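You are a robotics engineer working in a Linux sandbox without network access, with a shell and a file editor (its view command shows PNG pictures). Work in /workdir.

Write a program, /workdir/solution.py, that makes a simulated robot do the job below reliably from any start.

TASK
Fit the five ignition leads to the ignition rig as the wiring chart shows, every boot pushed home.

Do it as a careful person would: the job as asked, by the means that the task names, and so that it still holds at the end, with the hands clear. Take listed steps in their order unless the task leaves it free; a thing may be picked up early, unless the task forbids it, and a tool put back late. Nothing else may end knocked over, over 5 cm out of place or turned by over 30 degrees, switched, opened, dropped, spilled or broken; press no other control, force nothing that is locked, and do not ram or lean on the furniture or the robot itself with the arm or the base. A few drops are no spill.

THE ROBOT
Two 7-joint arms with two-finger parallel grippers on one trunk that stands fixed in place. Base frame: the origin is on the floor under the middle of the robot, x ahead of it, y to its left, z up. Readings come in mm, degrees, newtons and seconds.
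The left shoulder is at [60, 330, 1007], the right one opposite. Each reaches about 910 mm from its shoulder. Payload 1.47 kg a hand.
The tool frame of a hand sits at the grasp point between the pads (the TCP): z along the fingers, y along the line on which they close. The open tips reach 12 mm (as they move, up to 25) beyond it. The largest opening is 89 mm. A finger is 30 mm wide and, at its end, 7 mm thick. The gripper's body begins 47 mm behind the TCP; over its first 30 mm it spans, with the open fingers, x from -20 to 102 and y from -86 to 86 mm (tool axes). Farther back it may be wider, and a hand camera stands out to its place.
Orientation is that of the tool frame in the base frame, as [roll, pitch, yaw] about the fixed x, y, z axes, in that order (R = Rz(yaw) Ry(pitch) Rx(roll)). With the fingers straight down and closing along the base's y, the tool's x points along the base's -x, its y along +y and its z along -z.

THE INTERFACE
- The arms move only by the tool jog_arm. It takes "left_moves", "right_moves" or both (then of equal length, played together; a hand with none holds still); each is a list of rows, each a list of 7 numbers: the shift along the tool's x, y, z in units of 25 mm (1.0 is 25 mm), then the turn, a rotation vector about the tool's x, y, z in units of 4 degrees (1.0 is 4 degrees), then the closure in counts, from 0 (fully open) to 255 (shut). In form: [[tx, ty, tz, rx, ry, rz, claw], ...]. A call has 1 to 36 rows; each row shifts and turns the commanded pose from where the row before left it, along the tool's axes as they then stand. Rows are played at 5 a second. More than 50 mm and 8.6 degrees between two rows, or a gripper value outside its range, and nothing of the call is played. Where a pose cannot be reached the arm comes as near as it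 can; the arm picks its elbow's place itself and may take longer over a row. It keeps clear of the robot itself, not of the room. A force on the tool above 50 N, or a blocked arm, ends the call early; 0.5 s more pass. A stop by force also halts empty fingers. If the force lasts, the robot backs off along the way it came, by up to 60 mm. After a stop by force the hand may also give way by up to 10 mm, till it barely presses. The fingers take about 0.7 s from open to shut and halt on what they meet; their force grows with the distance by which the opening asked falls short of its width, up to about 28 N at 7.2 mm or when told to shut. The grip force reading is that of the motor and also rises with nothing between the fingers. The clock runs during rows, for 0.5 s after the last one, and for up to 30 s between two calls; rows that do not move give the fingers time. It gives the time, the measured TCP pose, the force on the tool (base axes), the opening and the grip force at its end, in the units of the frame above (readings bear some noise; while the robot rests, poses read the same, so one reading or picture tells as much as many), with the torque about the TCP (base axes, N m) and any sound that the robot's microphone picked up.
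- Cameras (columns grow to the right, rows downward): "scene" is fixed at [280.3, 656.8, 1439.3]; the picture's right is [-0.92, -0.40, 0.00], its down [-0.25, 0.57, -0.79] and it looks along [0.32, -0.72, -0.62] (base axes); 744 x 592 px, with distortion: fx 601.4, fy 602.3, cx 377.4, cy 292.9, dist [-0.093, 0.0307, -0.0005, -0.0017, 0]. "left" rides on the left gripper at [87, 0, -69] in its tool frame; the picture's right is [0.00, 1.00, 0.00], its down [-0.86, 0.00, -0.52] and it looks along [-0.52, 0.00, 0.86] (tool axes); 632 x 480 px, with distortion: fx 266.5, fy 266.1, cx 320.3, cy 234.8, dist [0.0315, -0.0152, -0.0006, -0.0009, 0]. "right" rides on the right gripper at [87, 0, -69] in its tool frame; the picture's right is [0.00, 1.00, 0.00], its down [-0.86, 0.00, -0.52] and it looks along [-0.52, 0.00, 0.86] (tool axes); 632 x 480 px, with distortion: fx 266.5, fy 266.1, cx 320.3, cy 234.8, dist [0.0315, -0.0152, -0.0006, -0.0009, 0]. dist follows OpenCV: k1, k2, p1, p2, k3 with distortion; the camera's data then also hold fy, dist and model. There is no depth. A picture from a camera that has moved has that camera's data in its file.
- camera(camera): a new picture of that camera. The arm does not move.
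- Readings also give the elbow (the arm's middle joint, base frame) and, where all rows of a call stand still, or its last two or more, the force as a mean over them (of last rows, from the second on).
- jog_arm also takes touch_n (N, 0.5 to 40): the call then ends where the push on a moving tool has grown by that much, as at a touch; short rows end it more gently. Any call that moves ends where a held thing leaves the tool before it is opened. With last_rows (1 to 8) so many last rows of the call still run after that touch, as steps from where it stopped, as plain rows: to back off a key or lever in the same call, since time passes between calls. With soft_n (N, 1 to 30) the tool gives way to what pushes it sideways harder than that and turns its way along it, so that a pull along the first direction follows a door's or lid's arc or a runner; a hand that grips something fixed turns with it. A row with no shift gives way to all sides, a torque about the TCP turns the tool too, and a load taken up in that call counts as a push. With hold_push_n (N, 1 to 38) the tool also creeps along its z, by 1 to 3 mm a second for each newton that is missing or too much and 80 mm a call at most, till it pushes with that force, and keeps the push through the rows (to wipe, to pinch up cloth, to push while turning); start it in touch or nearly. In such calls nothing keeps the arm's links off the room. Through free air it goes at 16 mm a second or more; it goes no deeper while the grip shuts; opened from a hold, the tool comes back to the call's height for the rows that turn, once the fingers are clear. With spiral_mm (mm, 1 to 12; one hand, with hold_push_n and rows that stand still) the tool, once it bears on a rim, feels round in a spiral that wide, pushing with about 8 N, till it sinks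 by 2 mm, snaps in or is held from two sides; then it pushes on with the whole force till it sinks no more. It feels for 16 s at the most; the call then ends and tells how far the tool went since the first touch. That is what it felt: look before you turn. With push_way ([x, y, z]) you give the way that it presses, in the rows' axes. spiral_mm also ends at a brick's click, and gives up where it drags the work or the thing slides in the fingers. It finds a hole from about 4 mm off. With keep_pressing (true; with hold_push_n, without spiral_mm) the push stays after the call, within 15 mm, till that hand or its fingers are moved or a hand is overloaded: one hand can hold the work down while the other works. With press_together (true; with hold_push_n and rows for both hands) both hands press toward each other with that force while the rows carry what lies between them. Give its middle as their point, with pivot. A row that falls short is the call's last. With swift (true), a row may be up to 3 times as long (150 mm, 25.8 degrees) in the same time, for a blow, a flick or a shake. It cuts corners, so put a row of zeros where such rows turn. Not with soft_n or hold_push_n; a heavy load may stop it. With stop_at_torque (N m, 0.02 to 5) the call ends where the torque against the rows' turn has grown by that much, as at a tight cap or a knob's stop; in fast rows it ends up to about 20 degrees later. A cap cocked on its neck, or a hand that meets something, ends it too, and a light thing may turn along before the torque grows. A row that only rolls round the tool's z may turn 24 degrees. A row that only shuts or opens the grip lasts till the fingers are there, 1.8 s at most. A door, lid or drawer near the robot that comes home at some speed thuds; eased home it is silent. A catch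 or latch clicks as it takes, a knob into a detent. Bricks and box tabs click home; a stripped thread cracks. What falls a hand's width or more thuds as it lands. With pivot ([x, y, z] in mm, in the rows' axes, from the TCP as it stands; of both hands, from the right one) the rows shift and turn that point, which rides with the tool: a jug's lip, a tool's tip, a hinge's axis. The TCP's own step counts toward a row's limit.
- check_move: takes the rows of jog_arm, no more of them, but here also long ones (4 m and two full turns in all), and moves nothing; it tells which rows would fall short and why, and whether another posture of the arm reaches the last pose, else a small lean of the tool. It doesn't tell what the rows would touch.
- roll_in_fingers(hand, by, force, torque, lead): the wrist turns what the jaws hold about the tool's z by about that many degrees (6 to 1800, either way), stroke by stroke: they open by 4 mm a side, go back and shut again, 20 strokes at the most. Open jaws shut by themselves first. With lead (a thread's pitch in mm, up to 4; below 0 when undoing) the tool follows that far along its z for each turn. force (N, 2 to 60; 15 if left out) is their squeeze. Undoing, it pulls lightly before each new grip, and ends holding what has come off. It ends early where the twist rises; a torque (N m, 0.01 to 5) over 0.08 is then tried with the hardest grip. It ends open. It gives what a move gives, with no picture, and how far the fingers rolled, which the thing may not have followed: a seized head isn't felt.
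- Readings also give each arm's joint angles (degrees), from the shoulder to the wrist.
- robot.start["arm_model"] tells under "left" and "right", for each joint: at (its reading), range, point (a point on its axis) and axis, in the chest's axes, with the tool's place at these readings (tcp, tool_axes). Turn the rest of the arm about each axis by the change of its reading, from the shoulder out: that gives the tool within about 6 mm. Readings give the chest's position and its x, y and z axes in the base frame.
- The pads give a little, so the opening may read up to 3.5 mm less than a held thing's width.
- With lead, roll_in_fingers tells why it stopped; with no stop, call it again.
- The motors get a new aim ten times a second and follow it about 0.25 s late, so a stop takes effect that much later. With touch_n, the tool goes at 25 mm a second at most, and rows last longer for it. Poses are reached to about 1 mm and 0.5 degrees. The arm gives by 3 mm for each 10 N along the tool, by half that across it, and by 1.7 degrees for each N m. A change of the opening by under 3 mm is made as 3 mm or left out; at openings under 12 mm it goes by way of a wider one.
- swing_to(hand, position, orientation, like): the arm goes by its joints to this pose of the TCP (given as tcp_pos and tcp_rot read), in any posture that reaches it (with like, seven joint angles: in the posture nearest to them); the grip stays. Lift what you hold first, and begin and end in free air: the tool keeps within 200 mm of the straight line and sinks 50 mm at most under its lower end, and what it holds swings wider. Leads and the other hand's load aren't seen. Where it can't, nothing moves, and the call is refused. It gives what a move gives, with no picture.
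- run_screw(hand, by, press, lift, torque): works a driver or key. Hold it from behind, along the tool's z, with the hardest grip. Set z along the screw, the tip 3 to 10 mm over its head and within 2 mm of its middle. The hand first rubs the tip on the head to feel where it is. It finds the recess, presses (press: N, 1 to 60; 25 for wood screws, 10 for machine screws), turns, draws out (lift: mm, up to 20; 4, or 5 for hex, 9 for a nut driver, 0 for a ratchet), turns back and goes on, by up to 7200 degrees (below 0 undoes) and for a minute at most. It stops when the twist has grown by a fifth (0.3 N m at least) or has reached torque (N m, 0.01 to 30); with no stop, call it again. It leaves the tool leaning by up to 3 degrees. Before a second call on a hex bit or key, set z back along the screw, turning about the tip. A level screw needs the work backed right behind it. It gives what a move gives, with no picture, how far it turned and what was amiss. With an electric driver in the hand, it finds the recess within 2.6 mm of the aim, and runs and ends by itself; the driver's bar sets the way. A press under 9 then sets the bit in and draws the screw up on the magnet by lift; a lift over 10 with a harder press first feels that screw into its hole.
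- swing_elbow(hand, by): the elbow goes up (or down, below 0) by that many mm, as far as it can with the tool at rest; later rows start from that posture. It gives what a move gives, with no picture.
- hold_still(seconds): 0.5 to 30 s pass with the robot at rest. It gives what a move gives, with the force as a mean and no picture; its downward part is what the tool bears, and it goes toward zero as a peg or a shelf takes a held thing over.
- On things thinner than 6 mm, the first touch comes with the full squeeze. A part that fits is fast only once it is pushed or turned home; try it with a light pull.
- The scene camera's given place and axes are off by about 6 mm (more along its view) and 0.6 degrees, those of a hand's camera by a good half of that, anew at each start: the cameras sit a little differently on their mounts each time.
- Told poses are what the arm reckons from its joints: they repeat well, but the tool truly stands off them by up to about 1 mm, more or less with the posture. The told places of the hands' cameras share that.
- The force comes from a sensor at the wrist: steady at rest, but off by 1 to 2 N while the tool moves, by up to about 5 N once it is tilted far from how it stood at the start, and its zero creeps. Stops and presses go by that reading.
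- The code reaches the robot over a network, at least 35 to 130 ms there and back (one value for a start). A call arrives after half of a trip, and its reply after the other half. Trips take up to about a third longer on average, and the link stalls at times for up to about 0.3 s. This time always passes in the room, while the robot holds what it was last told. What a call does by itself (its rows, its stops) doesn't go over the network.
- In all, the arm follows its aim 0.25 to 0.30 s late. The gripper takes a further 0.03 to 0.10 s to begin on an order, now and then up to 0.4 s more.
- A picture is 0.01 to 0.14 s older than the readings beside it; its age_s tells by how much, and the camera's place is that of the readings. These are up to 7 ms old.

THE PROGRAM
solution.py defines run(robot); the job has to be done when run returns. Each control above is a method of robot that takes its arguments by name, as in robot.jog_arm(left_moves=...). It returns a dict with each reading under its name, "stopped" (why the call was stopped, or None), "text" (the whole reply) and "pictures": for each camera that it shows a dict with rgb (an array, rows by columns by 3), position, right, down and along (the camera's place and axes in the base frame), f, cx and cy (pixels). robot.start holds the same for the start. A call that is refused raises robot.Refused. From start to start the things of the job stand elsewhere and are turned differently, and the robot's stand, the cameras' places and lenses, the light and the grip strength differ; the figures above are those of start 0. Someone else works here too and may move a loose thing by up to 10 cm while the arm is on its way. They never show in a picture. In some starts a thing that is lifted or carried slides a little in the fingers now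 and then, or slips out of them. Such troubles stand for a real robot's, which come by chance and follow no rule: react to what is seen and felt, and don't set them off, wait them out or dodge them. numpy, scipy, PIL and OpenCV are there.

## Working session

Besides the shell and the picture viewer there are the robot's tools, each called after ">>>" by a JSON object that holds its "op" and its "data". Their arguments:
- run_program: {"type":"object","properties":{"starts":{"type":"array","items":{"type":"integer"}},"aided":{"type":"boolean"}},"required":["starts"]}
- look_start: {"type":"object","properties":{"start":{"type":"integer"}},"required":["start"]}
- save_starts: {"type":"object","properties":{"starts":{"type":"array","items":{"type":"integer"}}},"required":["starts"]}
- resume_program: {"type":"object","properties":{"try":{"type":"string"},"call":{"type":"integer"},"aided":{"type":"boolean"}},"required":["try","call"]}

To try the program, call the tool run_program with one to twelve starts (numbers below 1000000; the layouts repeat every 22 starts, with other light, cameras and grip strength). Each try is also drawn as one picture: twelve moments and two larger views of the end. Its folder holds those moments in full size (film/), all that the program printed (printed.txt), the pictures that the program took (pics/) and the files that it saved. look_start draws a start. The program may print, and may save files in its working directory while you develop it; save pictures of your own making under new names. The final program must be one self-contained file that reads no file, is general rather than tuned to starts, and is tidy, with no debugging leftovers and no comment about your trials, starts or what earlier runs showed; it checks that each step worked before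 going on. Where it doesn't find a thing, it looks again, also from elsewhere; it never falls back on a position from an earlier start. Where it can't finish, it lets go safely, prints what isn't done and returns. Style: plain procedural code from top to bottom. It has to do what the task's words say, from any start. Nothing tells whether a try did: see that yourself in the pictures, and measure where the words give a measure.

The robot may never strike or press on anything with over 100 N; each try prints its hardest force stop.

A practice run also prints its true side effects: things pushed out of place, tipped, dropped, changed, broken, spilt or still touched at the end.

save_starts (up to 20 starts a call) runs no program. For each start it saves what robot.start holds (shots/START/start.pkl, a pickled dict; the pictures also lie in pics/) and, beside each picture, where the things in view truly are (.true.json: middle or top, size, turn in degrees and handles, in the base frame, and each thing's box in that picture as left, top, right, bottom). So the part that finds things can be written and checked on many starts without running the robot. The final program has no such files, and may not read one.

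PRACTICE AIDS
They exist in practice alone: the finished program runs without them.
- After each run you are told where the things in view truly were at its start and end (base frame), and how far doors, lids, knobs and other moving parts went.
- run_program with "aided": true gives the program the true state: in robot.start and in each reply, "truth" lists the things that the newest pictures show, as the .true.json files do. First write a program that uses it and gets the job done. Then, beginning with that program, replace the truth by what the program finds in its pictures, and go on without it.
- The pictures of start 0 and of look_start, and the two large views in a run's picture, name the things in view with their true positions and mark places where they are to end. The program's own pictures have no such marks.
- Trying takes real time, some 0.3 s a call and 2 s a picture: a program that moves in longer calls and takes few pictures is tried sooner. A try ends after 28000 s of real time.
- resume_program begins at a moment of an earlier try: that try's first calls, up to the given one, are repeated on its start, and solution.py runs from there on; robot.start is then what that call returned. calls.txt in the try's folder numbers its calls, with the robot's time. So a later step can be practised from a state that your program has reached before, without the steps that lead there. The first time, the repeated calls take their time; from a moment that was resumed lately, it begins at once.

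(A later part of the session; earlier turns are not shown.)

```bash
cd /workdir && ls && wc -l src/* && cat build.sh && cat src/a_head.py src/b_geom.py
```

```text
__pycache__
build.sh
dev
old
pics
runs
shots
solution.py
src
src_v1
src_v2
src_v2b
src_v3
start0
v
   69 src/a_head.py
  124 src/b_geom.py
   90 src/c_rig.py
   36 src/d_chart.py
  218 src/e_leads.py
  114 src/f_move.py
   66 src/g_setup.py
  217 src/h_plan.py
  290 src/i_hands.py
  196 src/j_run.py
   71 src/z_dev.py
 1491 total
#!/bin/bash
cd /workdir
if [ "$1" = final ]; then
  cat src/[a-y]_*.py | grep -v '#DEV' | sed 's/  #FINAL//' > solution.py
else
  cat src/[a-y]_*.py src/z_dev.py $2 | grep -v '#FINAL' > solution.py
fi
python -m py_compile solution.py && wc -l solution.py
"""Fit the five ignition leads to the ignition rig as its wiring chart shows.

Lengths are in mm and angles in degrees. A pose is a pair (place, axes). Unless said otherwise, all is in the
rig's frame: its origin is the mouth of the distributor's middle tower, x points into the rig, y left and z up.
"""
import contextlib
import itertools
from collections import Counter
from types import SimpleNamespace

import cv2
import numpy as np
from scipy.optimize import least_squares, linear_sum_assignment, minimize
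from scipy.spatial.transform import Rotation

AHEAD, LEFT, UP = np.eye(3)

# The robot.
HANDS = ("left", "right")
SIDE = {"left": 1.0, "right": -1.0}
CAMERA_MOUNT = np.array([87.0, 0.0, -69.0])
CAMERA_AXIS = np.array([-0.518, 0.0, 0.855])
FULL_OPENING = 88.8
FINGER_LENGTH, FINGER_THICKNESS, RIB_START = 25.0, 7.0, 11.0
SHOULDER = np.array([60.0, 330.0, 1007.0])
EASY_JOINTS = [0.0, 15.0, 0.0, 100.0, 0.0, 80.0, -165.0]
WRIST_BEHIND, WRIST_OFFSET, WRIST_REACH = 247.0, 76.0, 649.0

# The rig: where the sockets lie along its front, and how far the bench is below them.
SOCKETS = {"1": 325.0, "2": 265.0, "3": 205.0, "4": 145.0, "A": 60.0, "B": 30.0,
           "middle": 0.0, "C": -30.0, "D": -60.0, "coil": -140.0}
RED_SOCKETS = set("1234ABCD")
CAP_CENTRE = np.array([54.0, 0.0, 20.0])
BENCH = -59.2
CHART_CENTRE, CHART_LEAN = np.array([260.0, 100.0, 75.0]), 22.0
RIG_BOXES = [([0, -180, -60], [140, 385, -52]), ([0, 115, -60], [140, 355, 26]), ([20, 115, -60], [140, 355, 54]),
             ([0, -72, -60], [140, 72, 28]), ([0, -170, -60], [140, -110, 31])]
FIRST_GUESS = np.array([640.0, -65.0, 798.0])
CARRY_HEIGHT = 45.0
FRONT_EDGE = -290.0
AIMS = [(0.0, 0.0), (0.0, 1.8), (0.0, -1.8), (1.6, 0.9), (-1.6, 0.9), (1.6, -0.9), (-1.6, -0.9), (0.0, 3.8), (0.0, -3.8)]

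# The leads: the radii of a boot and its terminal, how much too high it is best aimed, and where its parts lie along it.
LONG = SimpleNamespace(radius=9.0, terminal=4.8, sag=0.8, tip=33.0, front=13.5, rear=-29.0, tail=-41.5, grip=-11.0)
SHORT = SimpleNamespace(radius=8.0, terminal=3.4, sag=0.0, tip=22.5, front=10.0, rear=-19.0, tail=-31.0, grip=-10.0)
CABLE = SimpleNamespace(radius=3.5, grip=0.0)
CABLE_LENGTH = {"red": 470.0, "blue": 279.0}
SPAN = {"red": 538.0, "blue": 337.0}

# Colours, against the bench's grey: hue, its tolerance and the least saturation.
COLOURS = {"brown": (35.0, 17.0, 0.28), "brass": (85.0, 27.0, 0.3), "red": (3.0, 15.0, 0.5), "blue": (222.0, 25.0, 0.35)}
BROWN, BRASS, RED, BLUE = range(4)
CHANNEL, SHINE = {"red": RED, "blue": BLUE}, {"red": 4, "blue": 5}

# The map of the bench has cells of 1 mm.
MAP_X, MAP_Y = np.arange(-310.0, 110.0), np.arange(-540.0, 600.0)
MAP_HEIGHT = BENCH + 7.0
PATH_STEP = 4.0

# When to give up: after so many steps in all, or so many setbacks in a row.
MOST_STEPS, MOST_SETBACKS = 50, 12


class Setback(Exception):
    """A step did not work, but another try may."""


class Stuck(Exception):
    """The job cannot be carried on."""


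# ---------------------------------------------------------------- geometry

def length(v):
    return np.linalg.norm(v, axis=-1)


def unit(v):
    return v / np.maximum(length(v), 1e-9)[..., None]


def wrap(angle):
    return (angle + 180.0) % 360.0 - 180.0


def ramp(value, low, high):
    return np.clip((value - low) / (high - low), 0.0, 1.0)


def grid(xs, ys, zs):
    return np.stack(np.meshgrid(xs, ys, zs, indexing="ij"), -1).squeeze()


def direction(heading, pitch=0.0):
    h, p = np.broadcast_arrays(np.radians(heading), np.radians(pitch))
    return np.stack([np.cos(h) * np.cos(p), np.sin(h) * np.cos(p), np.sin(p)], -1)


def heading_of(v):
    return np.degrees(np.arctan2(v[..., 1], v[..., 0]))


def turn_about_z(angle):
    return Rotation.from_euler("z", angle, degrees=True).as_matrix()


def tool_axes(heading, lean=0.0, roll=0.0):
    """Fingers down with the camera behind them, leaned forward and rolled to the right about the heading."""
    return Rotation.from_euler("ZXY", [heading, roll, -lean], degrees=True).as_matrix() @ np.diag([-1.0, 1.0, -1.0])


def tool_angles(hand, axes):
    """Heading, lean and roll of these axes, with the heading in the range that this hand's wrist can turn through."""
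    heading, roll, lean = Rotation.from_matrix(axes @ np.diag([-1.0, 1.0, -1.0])).as_euler("ZXY", degrees=True)
    return np.array([160.0 * SIDE[hand] + wrap(heading - 160.0 * SIDE[hand]), -lean, roll])


def angle_between(axes, other):
    return float(np.degrees(Rotation.from_matrix(axes.T @ other).magnitude()))


def compose(frame, pose):
    """A pose that is given in a frame, as seen from outside that frame."""
    return frame[0] + frame[1] @ pose[0], frame[1] @ pose[1]


def relative(frame, pose):
    """A pose as seen from a frame."""
    return frame[1].T @ (pose[0] - frame[0]), frame[1].T @ pose[1]


def shifted(pose, shift):
    return pose[0] + shift, pose[1]


def mouth(socket):
    return SOCKETS[socket] * LEFT


# ---------------------------------------------------------------- pictures

def view_of(picture, error, rig):
    """A picture with its camera's pose in the rig's frame, corrected by the camera's mounting error."""
    told = np.asarray(picture["position"]), np.stack([picture["right"], picture["down"], picture["along"]], 1)
    place, axes = relative(rig, compose(told, (error[:3], Rotation.from_rotvec(error[3:], degrees=True).as_matrix())))
    return SimpleNamespace(rgb=picture["rgb"], place=place, axes=axes, focal=np.array([picture["f"], picture["fy"]]),
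                           centre=np.array([picture["cx"], picture["cy"]]), dist=np.asarray(picture["dist"], float))


def project(view, points):
    """Pixels of points; those behind or far beside the camera land outside the picture."""
    q = (points - view.place) @ view.axes
    depth = np.maximum(q[..., 2], 1.0)
    x, y = np.clip(q[..., 0] / depth, -1.6, 1.6), np.clip(q[..., 1] / depth, -1.3, 1.3)
    k1, k2, p1, p2, _ = view.dist
    r2 = x * x + y * y
    gain = 1 + k1 * r2 + k2 * r2 * r2
    u = x * gain + 2 * p1 * x * y + p2 * (r2 + 2 * x * x)
    v = y * gain + p1 * (r2 + 2 * y * y) + 2 * p2 * x * y
    return np.stack([u, v], -1) * view.focal + view.centre


def in_picture(view, points, margin=0.0):
    pixels = project(view, points)
    return np.all((pixels >= margin) & (pixels <= np.array(view.rgb.shape[1::-1]) - 1 - margin), -1)


def sample(image, pixels):
    """Values of an image at a two-dimensional array of pixels."""
    return cv2.remap(image, pixels.astype(np.float32), None, cv2.INTER_LINEAR)


def blurred(image, sigma):
    return cv2.GaussianBlur(image.astype(np.float32), (0, 0), sigma)


def bench_colour(view):
    """The colour of the bench's grey top in this picture."""
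    points = grid(np.arange(-270.0, 0.0, 4.0), np.arange(-460.0, 520.0, 4.0), [BENCH])
    colours = sample(view.rgb, project(view, points)).reshape(-1, 3).astype(np.float32)
    colours = colours[colours.min(1) > np.maximum(40.0, 0.7 * colours.max(1))]
    return np.median(colours, 0) if len(colours) > 30 else np.full(3, 160.0, np.float32)


def colour_shares(rgb, grey):
    """How far each pixel shows each of the COLOURS, and the shine along the top of a red or blue cable, from 0 to 1."""
    red, green, blue = np.moveaxis(np.log(blurred(rgb, 0.6) / grey + 0.03), -1, 0)
    hue, saturation = np.degrees(np.arctan2(green - blue, red - green)), np.hypot(green - blue, red - green)
    shares = [ramp(tolerance - np.abs(wrap(hue - middle)), -4.0, 4.0) * ramp(saturation, least - 0.15, least + 0.15)
              for middle, tolerance, least in COLOURS.values()]
    for lit in (rgb[..., 0] * ramp(shares[RED], 0.3, 0.8), rgb[..., 2] * ramp(shares[BLUE], 0.3, 0.8)):
        shares.append(ramp(lit / np.maximum(cv2.dilate(lit, np.ones((9, 9))), 40.0), 0.7, 0.97))
    return np.dstack(shares).astype(np.float32)
```

```bash
cd /workdir && cat src/e_leads.py
```

```text
# ---------------------------------------------------------------- seeing the leads

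def bench_map(views):
    """The colour shares on the bench as seen from above, each cell from the camera that is nearest over it."""
    points = grid(MAP_X, MAP_Y, [MAP_HEIGHT])
    shares, nearest = np.zeros(points.shape[:2] + (6,), np.float32), np.full(points.shape[:2], np.inf)
    for view in views:
        distance = np.where(in_picture(view, points, 2), length(points - view.place), np.inf)
        shares[distance < nearest] = sample(view.shares, project(view, points))[distance < nearest]
        nearest = np.minimum(distance, nearest)
    return shares


def cells_of(points):
    """Row and column of points on the map of the bench."""
    return (np.clip(np.rint(points[..., 0] - MAP_X[0]), 0, len(MAP_X) - 1).astype(int),
            np.clip(np.rint(points[..., 1] - MAP_Y[0]), 0, len(MAP_Y) - 1).astype(int))


def patch_mean(image, centres, headings, alongs, acrosses):
    """The mean of a map over points that are laid out along and across each heading from its centre."""
    offsets = grid(alongs, acrosses, [0.0]).reshape(-1, 3)
    points = (centres[..., None, :] + offsets[:, :1] * direction(headings)[..., None, :]
              + offsets[:, 1:2] * direction(headings + 90.0)[..., None, :])
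    return image[cells_of(points)].mean(-1)


def boot_scores(shares, kind, centres, headings):
    """How much the map looks like a boot of this kind at each place, up to about 1."""
    brown, cable = shares[..., BROWN], shares[..., RED] + shares[..., BLUE]
    body = np.linspace(kind.rear + 2, kind.front - 2, 7)
    nose = np.linspace(kind.front + 3, kind.front + 10, 3)
    neck = np.linspace(kind.tail + 2, kind.rear - 5, 2)
    brass = patch_mean(shares[..., BRASS], centres, headings, nose, [-1.5, 1.5])
    return (0.55 * patch_mean(brown, centres, headings, body, np.linspace(2.5 - kind.radius, kind.radius - 2.5, 3))
            + 0.12 * patch_mean(brown, centres, headings, neck, [-1.5, 1.5])
            + 0.18 * patch_mean(cable, centres, headings, kind.tail - np.array([3.0, 6.0, 10.0]), [-1.0, 1.0])
            + 0.15 * (brass if kind == SHORT else 1.0 - 2.0 * brass)
            - 0.25 * patch_mean(brown, centres, headings, nose, [-4.0, 0.0, 4.0])
            - 0.15 * patch_mean(brown, centres, headings, neck, [-7.5, 7.5])
            - 0.3 * patch_mean(brown, centres, headings, body, [-kind.radius - 2.5, kind.radius + 2.5]))


def find_boots(shares):
    """The loose boots on a map of the bench."""
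    points = grid(MAP_X, MAP_Y, [MAP_HEIGHT])
    solid = (cv2.blur(shares[..., BROWN], (9, 9)) > 0.4) & (cv2.blur(shares[..., BROWN], (51, 51)) < 0.7)
    solid &= (points[..., 0] < 5.0) | (points[..., 1] < -190.0) | (points[..., 1] > 395.0)
    centres, headings = points[::2, ::2][solid[::2, ::2]], np.arange(-180.0, 180.0, 6.0)
    scores = np.array([[boot_scores(shares, kind, centres, np.full(len(centres), heading)) for heading in headings]
                       for kind in (LONG, SHORT)])
    boots = []
    while scores.size and scores.max() > 0.62:
        kind, heading, centre = np.unravel_index(scores.argmax(), scores.shape)
        boot = SimpleNamespace(kind=(LONG, SHORT)[kind], centre=centres[centre].copy(), heading=headings[heading], pitch=0.0)
        boot.centre[2] = BENCH + boot.kind.radius
        behind = boot.kind.tail - np.arange(2.0, 26.0)
        boot.colour = max(CHANNEL, key=lambda colour: patch_mean(
            shares[..., CHANNEL[colour]], boot.centre, boot.heading, behind, [-1.0, 1.0]))
        boot.score = scores.max()  #DEV
        boots.append(boot)
        along, across, _ = ((centres - boot.centre) @ turn_about_z(boot.heading)).T
        scores[..., (along > boot.kind.tail) & (along < boot.kind.tip) & (np.abs(across) < 11)] = 0.0
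    return boots


def point_on(boot, along):
    return boot.centre + along * direction(boot.heading, boot.pitch)


def tail_of(boot):
    return point_on(boot, boot.kind.tail)


def trace_cable(shares, boot, others):
    """Follow a boot's cable along its shine. Gives the best way (cost, path) to each of the other boots, or to none."""
    wanted, own = CABLE_LENGTH[boot.colour], shares[..., CHANNEL[boot.colour]]
    covered = np.clip(blurred(shares[..., :4].sum(-1), 1.3) - own, 0.0, 1.0)
    toll = 0.8 - 0.4 * own - 0.4 * shares[..., SHINE[boot.colour]] - 0.55 * covered
    bends = np.array([0.0, -3.5, 3.5, -8.0, 8.0, -14.0, 14.0])
    paths = tail_of(boot) + np.arange(-2.0, 3.0)[:, None, None] * direction(boot.heading + 90.0)
    headings, costs, ways = np.full(5, boot.heading + 180.0), np.zeros(5), [(np.inf, None)] * len(others)
    for count in range(1, int(wanted / PATH_STEP) + (10 if others else 1)):
        headings = (headings[:, None] + bends).ravel()
        ends = np.repeat(paths[:, -1], len(bends), 0) + PATH_STEP * direction(headings)
        costs = (costs[:, None] + (bends / 25.0) ** 2).ravel() + toll[cells_of(ends)]
        lacking = distances(ends, np.array([tail_of(other) for other in others])) + count * PATH_STEP - wanted if others else 0.0
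        order = np.argsort(costs + (np.maximum(lacking, 0.0) / 10.0) ** 2)
        states = np.c_[ends[:, :2] / 2.0, headings / 10.0].round() @ [1e6, 1e3, 1.0]
        best = order[np.sort(np.unique(states[order], return_index=True)[1])[:1000]]
        paths = np.concatenate([paths[best // len(bends)], ends[best, None]], 1)
        headings, costs = headings[best], costs[best]
        for index, other in enumerate(others):
            totals = (costs + ((count * PATH_STEP - wanted) / 8.0) ** 2 + (length(paths[:, -1] - tail_of(other)) / 5.0) ** 2
                      + (wrap(headings - other.heading) / 25.0) ** 2)
            if totals.min() < ways[index][0]:
                ways[index] = totals.min(), paths[totals.argmin()]
    return ways or [(costs[0], paths[0])]


def pair_up(shares, boots):
    """Group the boots into leads, each with its ends by their side and the path of its cable from left to right."""
    red = [boot for boot in boots if boot.colour == "red"]
    blue = sorted((boot for boot in boots if boot.colour == "blue" and boot.kind == SHORT), key=lambda boot: -boot.centre[1])
    split = 1 if len(blue) > 1 else sum(boot.heading > 0.0 for boot in blue)
    leads = []
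    for lefts, rights in (([b for b in red if b.kind == LONG], [b for b in red if b.kind == SHORT]), (blue[:split], blue[split:])):
        ways = [[trace_cable(shares, left, [right])[0] for right in rights] for left in lefts]
        costs = np.array([[min(cost, 40.0) for cost, _ in row] for row in ways]).reshape(len(lefts), len(rights))
        pairs = [(row, column) for row, column in zip(*linear_sum_assignment(costs)) if costs[row, column] < 40.0]
        for row, column in pairs:
            leads.append(SimpleNamespace(colour=lefts[row].colour, ends={"left": lefts[row], "right": rights[column]},
                                         path=ways[row][column][1]))
            leads[-1].cost = costs[row, column]  #DEV
        for side, ends, paired in (("left", lefts, [row for row, _ in pairs]), ("right", rights, [column for _, column in pairs])):
            leads += [SimpleNamespace(colour=boot.colour, ends={side: boot}, path=trace_cable(shares, boot, [])[0][1][::int(SIDE[side])])
                      for index, boot in enumerate(ends) if index not in paired]
    return leads


def points_of(lead):
    """Points all along a lead, its boots included."""
    boots = [point_on(boot, np.arange(boot.kind.tail, boot.kind.tip, PATH_STEP)[:, None]) for boot in lead.ends.values()]
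    return np.vstack([lead.path] + boots)


def distances(points, others):
    """How far each point lies from the nearest of the others, as seen from above."""
    return length(points[:, None, :2] - others[None, :, :2]).min(1)


def buried_length(shares, lead, leads):
    """How much of a lead's cable is hidden or shaded by the other leads; little for the one that lies on top."""
    dull = ramp(-shares[..., SHINE[lead.colour]][cells_of(lead.path)], -0.85, -0.4)
    near = [distances(lead.path, points_of(other)) < 13.0 for other in leads if other is not lead]
    return PATH_STEP * np.sum(dull * np.any(near, 0))


def outline(view, boot):
    """Points just inside and just outside the outline of a boot's brown rubber, as this view sees it."""
    kind, axis = boot.kind, direction(boot.heading, boot.pitch)
    across = unit(np.cross(axis, view.place - boot.centre))
    facing = np.cross(across, axis)
    sides = [(along, kind.radius - 0.5) for along in np.linspace(kind.rear + 2, kind.front - 2, 8)]
    sides += [(kind.tail + 2.5, 4.0), (kind.tail + 6.0, 4.3)]
    arcs = [(kind.front, kind.radius - 0.5, angle, 1.0) for angle in np.radians([-50, -33, -17, 0, 17, 33, 50])]
    arcs += [(kind.tail, CABLE.radius, angle, -1.0) for angle in np.radians([-40, -20, 0, 20, 40])]
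    rows = [(along * axis + sign * radius * across, sign * across) for along, radius in sides for sign in (-1, 1)]
    rows += [(along * axis + radius * (np.cos(angle) * facing + np.sin(angle) * across), sign * axis)
             for along, radius, angle, sign in arcs]
    points, normals = map(np.array, zip(*rows))
    return boot.centre + np.stack([points - 1.2 * normals, points + 1.2 * normals])


def refine_boot(views, boot):
    """The boot's pose that fits its outline best in all these views, with the quality of that fit up to 1."""
    def placed(x):
        return SimpleNamespace(kind=boot.kind, colour=boot.colour, centre=boot.centre + x[:3],
                               heading=boot.heading + 2.0 * x[3], pitch=boot.pitch + 2.0 * x[4])

    def misfit(x, images):
        total = 0.0
        for view, image in zip(views, images):
            inside, outside = sample(image, project(view, outline(view, placed(x))))
            total += np.mean(inside - outside) / len(views)
        return 0.0005 * (x[2] ** 2 + x[4] ** 2) - total

    x = np.zeros(5)
    for sigma, reach in ((3.0, 3.0), (0.8, 1.0)):
        images = [blurred(view.shares[..., BROWN], sigma) for view in views]
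        fit = minimize(misfit, x, args=(images,), method="Nelder-Mead",
                       options={"initial_simplex": np.vstack([x, x + reach * np.eye(5)]), "xatol": 0.05, "fatol": 0.001})
        x = fit.x
    return placed(x), -fit.fun


def in_hand(grasp, along, up=0.0):
    """Points of a held part in the tool's frame: so far ahead of its centre and so far above its axis."""
    ahead, above = direction(180.0, grasp.lean + grasp.turn), direction(180.0, grasp.lean - 90.0)
    return grasp.offset + np.multiply.outer(along, ahead) + np.multiply.outer(up, above)


def edges_in_hand(view, pose, grasp):
    """The picture rows of three edges along a held boot: where its rubber begins, and where its terminal begins and ends."""
    kind = grasp.part.kind
    alongs = np.arange(kind.tail - 22.0, kind.tip + 42.0, 0.25)
    line = in_hand(grasp, alongs)[:, None] + np.outer(np.linspace(-1.5, 1.5, 5), LEFT)
    pixels = project(view, pose[0] + line @ pose[1].T)
    colours = cv2.GaussianBlur(sample(view.rgb.astype(np.float32), pixels).mean(1), (1, 0), 2.5)
    red, green, blue = np.gradient(colours, axis=0).T
    tail = np.argmin((red if grasp.part.colour == "red" else blue) * (alongs < kind.rear + 10.0))
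    front = np.argmax(green * (alongs > 0.0) * (alongs < kind.tip + 15.0))
    tip = np.argmin(green * (alongs > alongs[front]) * (alongs < alongs[front] + 30.0))
    return pixels[[tail, front, tip], 2, 1]


def correct_grasp(view, pose, grasp):
    """Bring a grasp's offset and lean in line with this view, as the boot may have tipped or slid between the fingers."""
    kind, seen = grasp.part.kind, edges_in_hand(view, pose, grasp)
    alongs = np.array([kind.tail, kind.front, kind.tip])
    ups = np.array([3.5, 5.2, 3.0] if grasp.turn else [CABLE.radius, kind.radius - 0.5, kind.terminal])

    def placed(x):
        trial = SimpleNamespace(offset=grasp.first_point + [x[0], 0.0, x[1]], lean=grasp.first_lean + x[2], turn=grasp.turn)
        trial.offset = in_hand(trial, -grasp.along)
        return trial

    def misses(x):
        rows = project(view, pose[0] + in_hand(placed(x), alongs, ups) @ pose[1].T)[:, 1]
        return np.r_[(rows - seen) / 0.5, x / [2.0, 1.3, 15.0]]

    fit = least_squares(misses, np.zeros(3))
    log('   INHAND', fit.x, round(fit.cost, 1))  #DEV
    grasp.misfit = fit.cost  #DEV
    if fit.cost < 10.0:
        grasp.offset, grasp.lean = placed(fit.x).offset, placed(fit.x).lean
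```

```bash
cd /workdir && cat src/f_move.py src/g_setup.py src/h_plan.py
```

```text
# ---------------------------------------------------------------- moving the arms

def pose_of(job, hand):
    rotation = Rotation.from_euler("xyz", job.reading[hand + "_tcp_rot"], degrees=True)
    return relative(job.rig, (np.array(job.reading[hand + "_tcp_pos"], float), rotation.as_matrix()))


def force_on(job, hand):
    return job.rig[1].T @ np.array(job.reading[hand + "_contact_force"], float)


def rows_along(track, opening):
    """Rows that lead along a track, each point of which is a place followed by heading, lean and roll."""
    poses = [(point[:3], tool_axes(*point[3:])) for point in track]
    steps = [relative(pose, following) for pose, following in zip(poses, poses[1:])]
    return [[*(shift / 25.0).tolist(), *(Rotation.from_matrix(turn).as_rotvec(degrees=True) / 4.0).tolist(),
             255.0 * (1.0 - opening / FULL_OPENING)] for shift, turn in steps]


def play(job, rows, **options):
    """Play rows for one hand or both. True if nothing stopped them; a Setback if a hand lost what it held."""
    for first in range(0, max(map(len, rows.values())), 36):
        job.reading = job.robot.jog_arm(**{hand + "_moves": rows[hand][first:first + 36] for hand in rows}, **options)
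        trace(job, rows, options)  #DEV
        job.snaps += "snap" in job.reading["text"]
        lost = [hand for hand, grasp in job.held.items() if job.reading[hand + "_width"] < 0.8 * grasp.part.kind.radius]
        for hand in lost:
            del job.held[hand]
        if lost:
            raise Setback(f"the lead slipped out of the {lost[0]} hand")
        if job.reading["stopped"]:
            return False
    return True


def try_move(job, goals, step=45.0, rest=0, **options):
    """Move hands together, each straight to its goal. True if they got there."""
    ways = {hand: np.array([np.r_[place, tool_angles(hand, axes)] for place, axes in (pose_of(job, hand), goal)])
            for hand, goal in goals.items()}
    count = max(max(length((end - start)[:3]) / step, length((end - start)[3:]) / 7.0) for start, end in ways.values())
    weights = np.r_[0.4, np.ones(int(np.ceil(count))), 0.4] if count > 1 else np.ones(1)
    shares = np.r_[0.0, np.cumsum(weights) / weights.sum(), np.ones(rest)]
    rows = {hand: rows_along(start + np.outer(shares, end - start), job.opening[hand]) for hand, (start, end) in ways.items()}
    return play(job, rows, **options) and all(
        length(pose_of(job, hand)[0] - place) < 8.0 and angle_between(pose_of(job, hand)[1], axes) < 4.0
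        for hand, (place, axes) in goals.items())


def move(job, goals, **options):
    if not try_move(job, goals, **options):
        raise Setback(job.reading["stopped"] or "an arm fell short of its goal")


def nudge(job, hand, shift, **options):
    return try_move(job, {hand: shifted(pose_of(job, hand), shift)}, **options)


def set_opening(job, hand, opening):
    job.opening[hand] = opening
    nudge(job, hand, np.zeros(3), rest=1)


def swing(job, hand, pose):
    """Bring an empty hand that is in free air to a pose, with its arm's joints far from their ends."""
    place, axes = compose(job.rig, pose)
    try:
        job.reading = job.robot.swing_to(hand=hand, position=place.tolist(), like=EASY_JOINTS,
                                         orientation=Rotation.from_matrix(axes).as_euler("xyz", degrees=True).tolist())
        trace(job, [hand], {})  #DEV
    except job.robot.Refused as refusal:  #DEV
        log('REFUSED', refusal); try_move(job, {hand: pose})  #DEV
    except job.robot.Refused:
        try_move(job, {hand: pose})


def withdraw(job, hand):
    """Draw an empty hand back along its fingers, lift it over the rig and take it to its resting pose."""
    if pose_of(job, hand)[0][2] < 50.0:
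        nudge(job, hand, -28.0 * pose_of(job, hand)[1][:, 2], step=15.0)
    if pose_of(job, hand)[0][2] < 45.0:
        nudge(job, hand, (60.0 - pose_of(job, hand)[0][2]) * UP, step=25.0)
    job.opening[hand] = FULL_OPENING
    arrived = try_move(job, {hand: resting_pose(hand)})
    joints = job.reading[hand + "_joint angles"]
    if not arrived or abs(joints[2]) > 45.0 or joints[6] > 0.0:
        swing(job, hand, resting_pose(hand))


def look(job, hand):
    view = view_of(take_picture(job, hand), job.camera_error[hand], job.rig)
    view.shares = colour_shares(view.rgb, bench_colour(view))
    return view


def take_picture(job, hand):
    return keep(job, hand, job.robot.camera(camera=hand))  #DEV
    return job.robot.camera(camera=hand)["pictures"][hand]


def pose_looking_at(target, axes, distance):
    """The tool pose whose camera has the target in the middle of its picture."""
    return target - axes @ (CAMERA_MOUNT + distance * CAMERA_AXIS), axes


def pose_over(hand, x, y):
    """The tool pose whose camera looks down on the bench from high over this spot."""
    axes = tool_axes(8.0 * SIDE[hand], -8.0)
    return np.array([x, y, 271.0]) - axes @ CAMERA_MOUNT, axes


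def resting_pose(hand):
    return pose_over(hand, -200.0, 100.0 + 330.0 * SIDE[hand])


# ---------------------------------------------------------------- getting to know the place

def find_rig(job):
    """Find the distributor from above and make sure of it by the rings of its towers."""
    for hand in HANDS:
        swing(job, hand, shifted(resting_pose(hand), 40.0 * UP))
    for x, y in ((-120.0, -5.0), (-80.0, -185.0), (-80.0, 145.0), (0.0, -35.0), (-200.0, -35.0)):
        try_move(job, {"right": (np.array([x, y, 232.0]), tool_axes(0.0, 20.0))}, rest=1)
        origin = find_cap(look(job, "right"))
        if origin is None:
            continue
        try_move(job, {"right": pose_looking_at(origin + mouth("C"), tool_axes(0.0, 22.0), 205.0)}, rest=2)
        picture = take_picture(job, "right")
        rings, rig = find_rings(picture, job.camera_error["right"], compose(job.rig, (origin, np.eye(3))),
                                np.arange(-20.0, 21.0, 2.5), np.arange(-9.0, 10.0, 3.0))
        log('guess', origin, rig[0], list(rings))  #DEV
        if len(rings) >= 4:
            job.rig = rig
            return [("right", picture, rings)]
    raise Stuck("the ignition rig was not found")


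def calibrate(job, sightings):
    """Look at the sockets from several sides with each hand; this places the rig and the cameras exactly."""
    for hand, along in (("right", -30.0), ("left", 235.0)):
        side, good = SIDE[hand], 0
        for heading, lean, roll, distance in ((0, 12, 25, 195), (0, 38, 0, 150), (25, 25, 0, 165), (0, 12, -22, 200),
                                              (0, 8, 0, 185), (12, 30, 15, 180), (0, 25, -12, 180), (0, 20, 0, 175)):
            axes = tool_axes(side * heading, lean, side * roll)
            try_move(job, {hand: pose_looking_at(along * LEFT, axes, distance)}, rest=2)
            picture = take_picture(job, hand)
            rings, _ = find_rings(picture, job.camera_error[hand], job.rig, np.arange(-12.0, 13.0, 2.0))
            if len(rings) >= 3:
                sightings.append((hand, picture, rings))
                good += 1
                miss = adjust(job, sightings)
                log(hand, list(rings), round(miss, 2), job.rig[0].round(1), job.camera_error[hand].round(2))  #DEV
                if good >= 5 and miss < 0.6:
                    break
        withdraw(job, hand)
        if good < 3:
            raise Stuck(f"the {hand} hand's camera does not see the rig's sockets")


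def read_chart(job):
    """The pairs (tower, cylinder) that the red leads are to join."""
    for x, y, z, lean in ((40, 110, 200, 45), (10, 20, 200, 50), (10, 160, 220, 45), (-40, 80, 180, 55), (60, 60, 230, 35)):
        try_move(job, {"right": (np.array([x, y, z], float), tool_axes(0.0, lean))}, rest=1)
        wiring = wiring_in(look(job, "right"))
        if wiring:
            return wiring
    raise Stuck("the wiring chart could not be read")


def survey(job):
    """Pictures of the whole bench, taken with both hands; after a setback, from somewhat different places."""
    views, (ahead, left) = [], ((0.0, 0.0), (0.0, 0.0), (25.0, -40.0), (-20.0, 35.0))[job.setbacks % 4]
    for hand in HANDS:
        withdraw(job, hand)
    for hand in HANDS:
        for y in (110.0, 330.0):
            try_move(job, {hand: pose_over(hand, ahead - 200.0, left + 100.0 + y * SIDE[hand])}, rest=1)
            views.append(look(job, hand))
    return views


# ---------------------------------------------------------------- choosing how to hold

def hand_for(colour, side):
    """The left hand serves the cylinder head; the right one the distributor and the coil."""
    return side if colour == "red" else "right"


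def reach_to_spare(job, hand, pose):
    """How much farther the arm could go at this pose, without stretching too far or crossing to the other arm's side."""
    place, axes = pose
    wrist = job.rig[0] + (place - WRIST_BEHIND * axes[:, 2]) @ job.rig[1].T - SHOULDER * [1.0, SIDE[hand], 1.0]
    along = wrist @ job.rig[1] @ axes[:, 2]
    return np.minimum(WRIST_REACH - np.hypot(along, np.sqrt(length(wrist) ** 2 - along ** 2) - WRIST_OFFSET),
                      100.0 + SIDE[hand] * (place[..., 1] - 110.0))


def gripper_points(opening):
    """Points on the gripper's outline in the tool's frame: fingers and their links, camera and motor."""
    levels = np.arange(-60.0, 26.0, 5.0)
    widths = opening / 2 + np.interp(levels, [-53, -43, -35, -25, -10, 5, 25], [53, 49, 35, 28, 15, 8, 7])
    parts = [grid(np.linspace(-1, 1, 5) * (15.0 if z > -15 else 20.0), [-width, width], [z]) for z, width in zip(levels, widths)]
    parts += [grid(np.linspace(20, 102, 7), np.linspace(-30, 30, 5), [-47.0]), grid([-50.0], np.linspace(-35, 35, 6), [-70.0, -110.0])]
    return np.vstack([part.reshape(-1, 3) for part in parts])


def clearance(pose, opening, sockets):
    """How far the gripper stays from the rig and from boots that sit in these sockets."""
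    boxes = RIG_BOXES + [(mouth(socket) + [-45, -8, -60], mouth(socket) + [0, 8, 7]) for socket in sockets]
    points = pose[0] + gripper_points(opening) @ pose[1].T
    return min(length(np.maximum(np.maximum(low - points, points - high), 0.0)).min() for low, high in boxes)


def under_loops(points, sockets):
    """How deep points lie under the loops of cable that hang from these sockets; below 0 a hand can work there freely."""
    ys, (x, y, _) = [SOCKETS[socket] for socket in sockets], np.moveaxis(points, -1, 0)
    return np.minimum(y - min(ys, default=np.inf) + 45.0, max(ys, default=0.0) + 55.0 - y) - 0.8 * np.maximum(-120.0 - x, 0.0)


def draw_path(image, points, value, thickness):
    cv2.polylines(image, [np.stack(cells_of(points)[::-1], -1).astype(np.int32)], False, value, thickness)


def height_map(job, shares, boots):
    """How high things stand above the bench in each cell of its map. Cable among the loops may hang high up."""
    cable = np.where(under_loops(grid(MAP_X, MAP_Y, [BENCH]), job.seated) > 20.0, 30.0, 2.0 * CABLE.radius)
    heights = np.maximum(cable * (shares[..., RED] + shares[..., BLUE] > 0.5), 16.0 * (cv2.blur(shares[..., BROWN], (3, 3)) > 0.6))
    for boot in boots:
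        draw_path(heights, point_on(boot, np.array([[boot.kind.front], [boot.kind.tip - 5.0]])), 13.0, 9)
    return heights


def grasp_on(hand, part, along, lean, roll, heights):
    """A grasp on a boot or a piece of cable, as deep as the bench and the things beside the part allow.

    Its depth is how far the fingertips pass the part's axis; its offset is the part's centre in the tool's frame.
    The hand is turned half round if its wrist cannot point the way that the part does.
    """
    turn = 180.0 * (abs(wrap(part.heading - (135.0 if part.kind == CABLE else 78.0) * SIDE[hand])) > 90.0)
    axes = tool_axes(part.heading + turn, lean + (-part.pitch if turn else part.pitch), roll)
    point, opening = point_on(part, along), 2 * part.kind.radius + 7.0
    depth = 6.5
    for sign, (spread, widths, rise) in itertools.product((-1.0, 1.0), ((15.0, [1.5, 4.0, 6.5], 0.0), (10.0, [10.0, 14.0, 18.0], RIB_START))):
        corners = grid(np.linspace(-spread, spread, 16), sign * (opening / 2 + np.array(widths)), [-rise]).reshape(-1, 3) @ axes.T + point
        room = np.sort(corners[:, 2] - BENCH - heights[cells_of(corners)])
        depth = min(depth, (room[2] - 1.2) / -axes[2, 2])
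    place = point - axes[:, 2] * (FINGER_LENGTH - depth)
    return SimpleNamespace(hand=hand, part=part, along=along, turn=turn, lean=lean, roll=roll, opening=opening, depth=depth,
                           pose=(place, axes), offset=(part.centre - place) @ axes, socket=None)


def pose_holding(grasp, centre, heading, roll=0.0):
    """The tool pose that puts the held part level at this place."""
    axes = tool_axes(heading + grasp.turn, grasp.lean, roll)
    return centre - axes @ grasp.offset, axes


def home_pose(job, grasp, socket, least_reach=20.0):
    """The most upright tool pose with the held boot home in this socket; None if the arm cannot get there."""
    poses = [pose_holding(grasp, mouth(socket) - grasp.part.kind.front * AHEAD, 0.0, -SIDE[grasp.hand] * roll)
             for roll in np.arange(0.0, 25.0, 4.0)]
    poses = [pose for pose in poses if reach_to_spare(job, grasp.hand, pose) > least_reach
             and clearance(pose, grasp.opening - 4.0, job.seated - {socket}) > 0.5]
    return max(poses, key=lambda pose: min(reach_to_spare(job, grasp.hand, pose), 20.0), default=None)


def best_grasp(job, hand, part, heights, socket=None):
    """The best way for a hand to take a part, or None. Given a socket, it has to serve for pushing the boot in there."""
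    if socket:
        options, least = itertools.product([0.0, -4.0], [0.0, 5.0, 10.0, -15.0], [0.0, -7.0, 7.0, -14.0, 14.0]), 2.0
    elif part.kind == CABLE:
        options, least = [(0.0, 0.0, 0.0)], 2.0
    else:
        options, least = itertools.product([0.0, -8.0, 9.0, 18.0], [0.0, 10.0, -15.0], [0.0, -7.0, 7.0, -14.0, 14.0, -21.0, 21.0, -28.0, 28.0]), -1.5
    grasps = []
    for shift, lean, roll in options:
        grasps.append(grasp_on(hand, part, part.kind.grip + shift, lean, roll, heights))
        grasps[-1].cost = (abs(shift) + 1.5 * abs(lean) + 0.5 * abs(roll)) / 20.0 + max(5.5 - grasps[-1].depth, 0.0) / 4.0
    for grasp in sorted(grasps, key=lambda grasp: grasp.cost):
        if (grasp.depth > least and reach_to_spare(job, hand, grasp.pose) > 15.0
                and clearance(grasp.pose, grasp.opening, job.seated) > 3.0 and (not socket or home_pose(job, grasp, socket))):
            return grasp
    return None


def failures_at(job, part):
    return sum(length(part.centre[:2] - place[:2]) < 12.0 for place in job.failures)


def fitting_grasps(job, lead, sockets):
    """Grasps, by side, on those of a lead's boots that can go straight from where they lie into their sockets."""
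    grasps = {side: best_grasp(job, hand_for(lead.colour, side), boot, job.heights, sockets[side])
              for side, boot in lead.ends.items() if not failures_at(job, boot)}
    return {side: grasp for side, grasp in grasps.items() if grasp}


# ---------------------------------------------------------------- choosing where to move a lead that lies badly

def awkwardness(job, hand, centres, headings, heights, loops):
    """How badly a boot would lie for this hand at each of these places, with loops hanging from these sockets; 0 is best."""
    x, y, _ = np.moveaxis(centres, -1, 0)
    bounds = (ramp(x, -95.0, -45.0) * ramp(y, -260.0, -215.0) * ramp(-y, -450.0, -410.0) + ramp(x, -50.0, 20.0)
              + ramp(-x, 215.0, 265.0) + ramp(y, 465.0, 505.0) + ramp(-y, 455.0, 495.0)
              + 1.5 * ramp(under_loops(centres, loops), -20.0, 20.0) + 0.25 * ramp(under_loops(centres, "D2"), -20.0, 40.0)
              + ramp(-reach_to_spare(job, hand, (centres + 18.0 * UP, tool_axes(0.0))), -40.0, 40.0))
    alongs, crowded = np.arange(-35.0, 26.0, 5.0), np.minimum(heights, 16.0)
    return (4.0 * bounds + 1.5 * patch_mean(crowded, centres, headings, alongs, np.arange(-21.0, 22.0, 3.0))
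            + patch_mean(crowded, centres, headings, alongs, np.arange(-36.0, 37.0, 3.0))
            + 0.4 * patch_mean(crowded, centres, headings, np.arange(-140.0, -35.0, 5.0), np.arange(-9.0, 10.0, 3.0)))


def piece_of_cable(colour, place, heading):
    return SimpleNamespace(kind=CABLE, colour=colour, centre=np.r_[place[:2], BENCH + CABLE.radius], heading=heading, pitch=0.0)


def holds_on(job, lead, side):
    """Grasps on the boot at one end of a lead and on the cable behind it, each with how far behind that boot it lies."""
    hand, boot, path = hand_for(lead.colour, side), lead.ends.get(side), lead.path[::int(SIDE[side])]
    free = ((job.shares[..., CHANNEL[lead.colour]][cells_of(path)] > 0.5) & (path[:, 0] > FRONT_EDGE + 15.0)
            & (under_loops(path, job.seated) < 0.0))
    parts = [(boot, 0.0)] if boot else []
    parts += [(piece_of_cable(lead.colour, path[index], heading_of(path[index - 3] - path[index + 3])), 36.0 + index * PATH_STEP)
              for index in range(5, int(0.6 * len(path)), 2) if free[index]]
    holds = []
    for part, behind in parts:
        grasp = best_grasp(job, hand, part, job.heights)
        if grasp:
            grasp.behind = behind
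            grasp.cost += 10.0 * failures_at(job, part)
            holds.append(grasp)
    return holds


def hold_at_edge(job, hand, colour, leads):
    """A grasp on a cable that runs over the bench's front edge and is not one of these leads; None if there is none."""
    crossings = grid([FRONT_EDGE], np.arange(-420.0, 500.0), [BENCH])
    for lead in leads:
        crossings = crossings[distances(crossings, lead.path) > 12.0]
    headings = SIDE[hand] * np.arange(116.0, 225.0, 4.0)
    seen = np.array([patch_mean(job.shares[..., CHANNEL[colour]], crossings, np.full(len(crossings), heading),
                                np.arange(-44.0, -3.0, 2.0), [-2.5, 0.0, 2.5]) for heading in headings])
    heading, crossing = np.unravel_index(seen.argmax(), seen.shape)
    log('   EDGE', round(seen.max(), 2), crossings[crossing], headings[heading])  #DEV
    pieces = [piece_of_cable(colour, crossings[crossing] - back * direction(headings[heading]), headings[heading])
              for back in (24.0, 37.0, 11.0, 50.0) if seen.max() > 0.55]
    grasps = [best_grasp(job, hand, piece, job.heights) for piece in sorted(pieces, key=lambda piece: failures_at(job, piece))]
    return next(filter(None, grasps), None)


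def best_shift_of(job, lead, bad_sides, loops, anchor=None):
    """The best way to drag a lead so that the boots on its bad sides come to lie well, and the others still do.

    One end is carried to a new place. The stiff cable pulls or pushes the other along, unless that sits in the anchor socket.
    """
    others = job.heights.copy()
    draw_path(others, lead.path, 0.0, 13)
    for boot in lead.ends.values():
        draw_path(others, point_on(boot, np.array([[boot.kind.tail], [boot.kind.tip]])), 0.0, 25)
    spots = grid(np.arange(-260.0, 1.0, 10.0), np.arange(-480.0, 491.0, 10.0), [BENCH]).reshape(-1, 3)
    best = SimpleNamespace(cost=np.inf)
    for side, far_side in (HANDS, HANDS[::-1]):
        holds = holds_on(job, lead, side) if side in lead.ends or not anchor else []
        if not holds:
            continue
        grasp = min(holds, key=lambda grasp: grasp.cost + grasp.behind / 70.0)
        behind, path = grasp.behind, lead.path[::-int(SIDE[side])] * [1.0, 1.0, 0.0] + BENCH * UP
        far, near = (path[end] + 36.0 * unit(path[end] - path[inner]) for end, inner in ((0, 3), (-1, -4)))
        headings = heading_of(spots - path[len(path) // 3])
        places = spots - behind * direction(headings)
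        costs = grasp.cost + behind / 70.0 + length(spots - near) / 250.0 + awkwardness(job, grasp.hand, spots, headings, others, loops)
        costs[(length(spots - near) < 25.0) | (reach_to_spare(job, grasp.hand, (places + 120.0 * UP, tool_axes(0.0))) < 15.0)] = np.inf
        if anchor:
            costs += 10.0 * ramp(length(spots - mouth(anchor)), SPAN[lead.colour] - 70.0, SPAN[lead.colour] - 20.0)
        else:
            pull, push = length(spots - far) - SPAN[lead.colour], np.maximum(length(near - far) - length(spots - far) - 10.0, 0.0)
            passed = path[np.clip(pull / 2 / PATH_STEP, 0, len(path) - 1).astype(int)]
            followed = np.where(pull[:, None] > 0.0, spots + SPAN[lead.colour] * unit(passed - spots),
                                far + 0.8 * push[:, None] * unit(far - spots))
            after = awkwardness(job, hand_for(lead.colour, far_side), followed, heading_of(passed - spots), others, loops)
            stays = length(followed - far) < (30.0 if far_side in bad_sides else 10.0)
            left_bad = 0.0 if far_side not in bad_sides else 12.0 if side in bad_sides else np.inf
            costs += np.where(stays, left_bad, 0.7 + np.minimum(after, 10.0)) + 6.0 * ramp(push, 0.0, 150.0)
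        index = costs.argmin()
        if costs[index] < best.cost:
            sideways = abs((places[index] - grasp.part.centre) @ direction(grasp.part.heading + 90.0))
            best = SimpleNamespace(cost=costs[index], grasp=grasp, place=places[index], heading=headings[index],
                                   height=BENCH + min(38.0 + 0.4 * sideways + 0.5 * behind, 130.0))
    return best


def spot_aside(job, grasp):
    """A free place for the held end of a lead, so far to the side that it does not spring out over the bench's edge."""
    side, anchors = SIDE[grasp.hand], job.seated & set(job.sockets.values()) - {grasp.socket}
    y = SOCKETS[anchors.pop()] + side * 0.73 * SPAN[grasp.part.colour] if anchors else 125.0 + side * 260.0
    spots = grid(np.arange(-160.0, -109.0, 10.0), y + np.array([-15.0, 0.0, 15.0]), [BENCH]).reshape(-1, 3)
    return spots[awkwardness(job, grasp.hand, spots, np.full(len(spots), 75.0 * side), job.heights, job.seated).argmin()]
```

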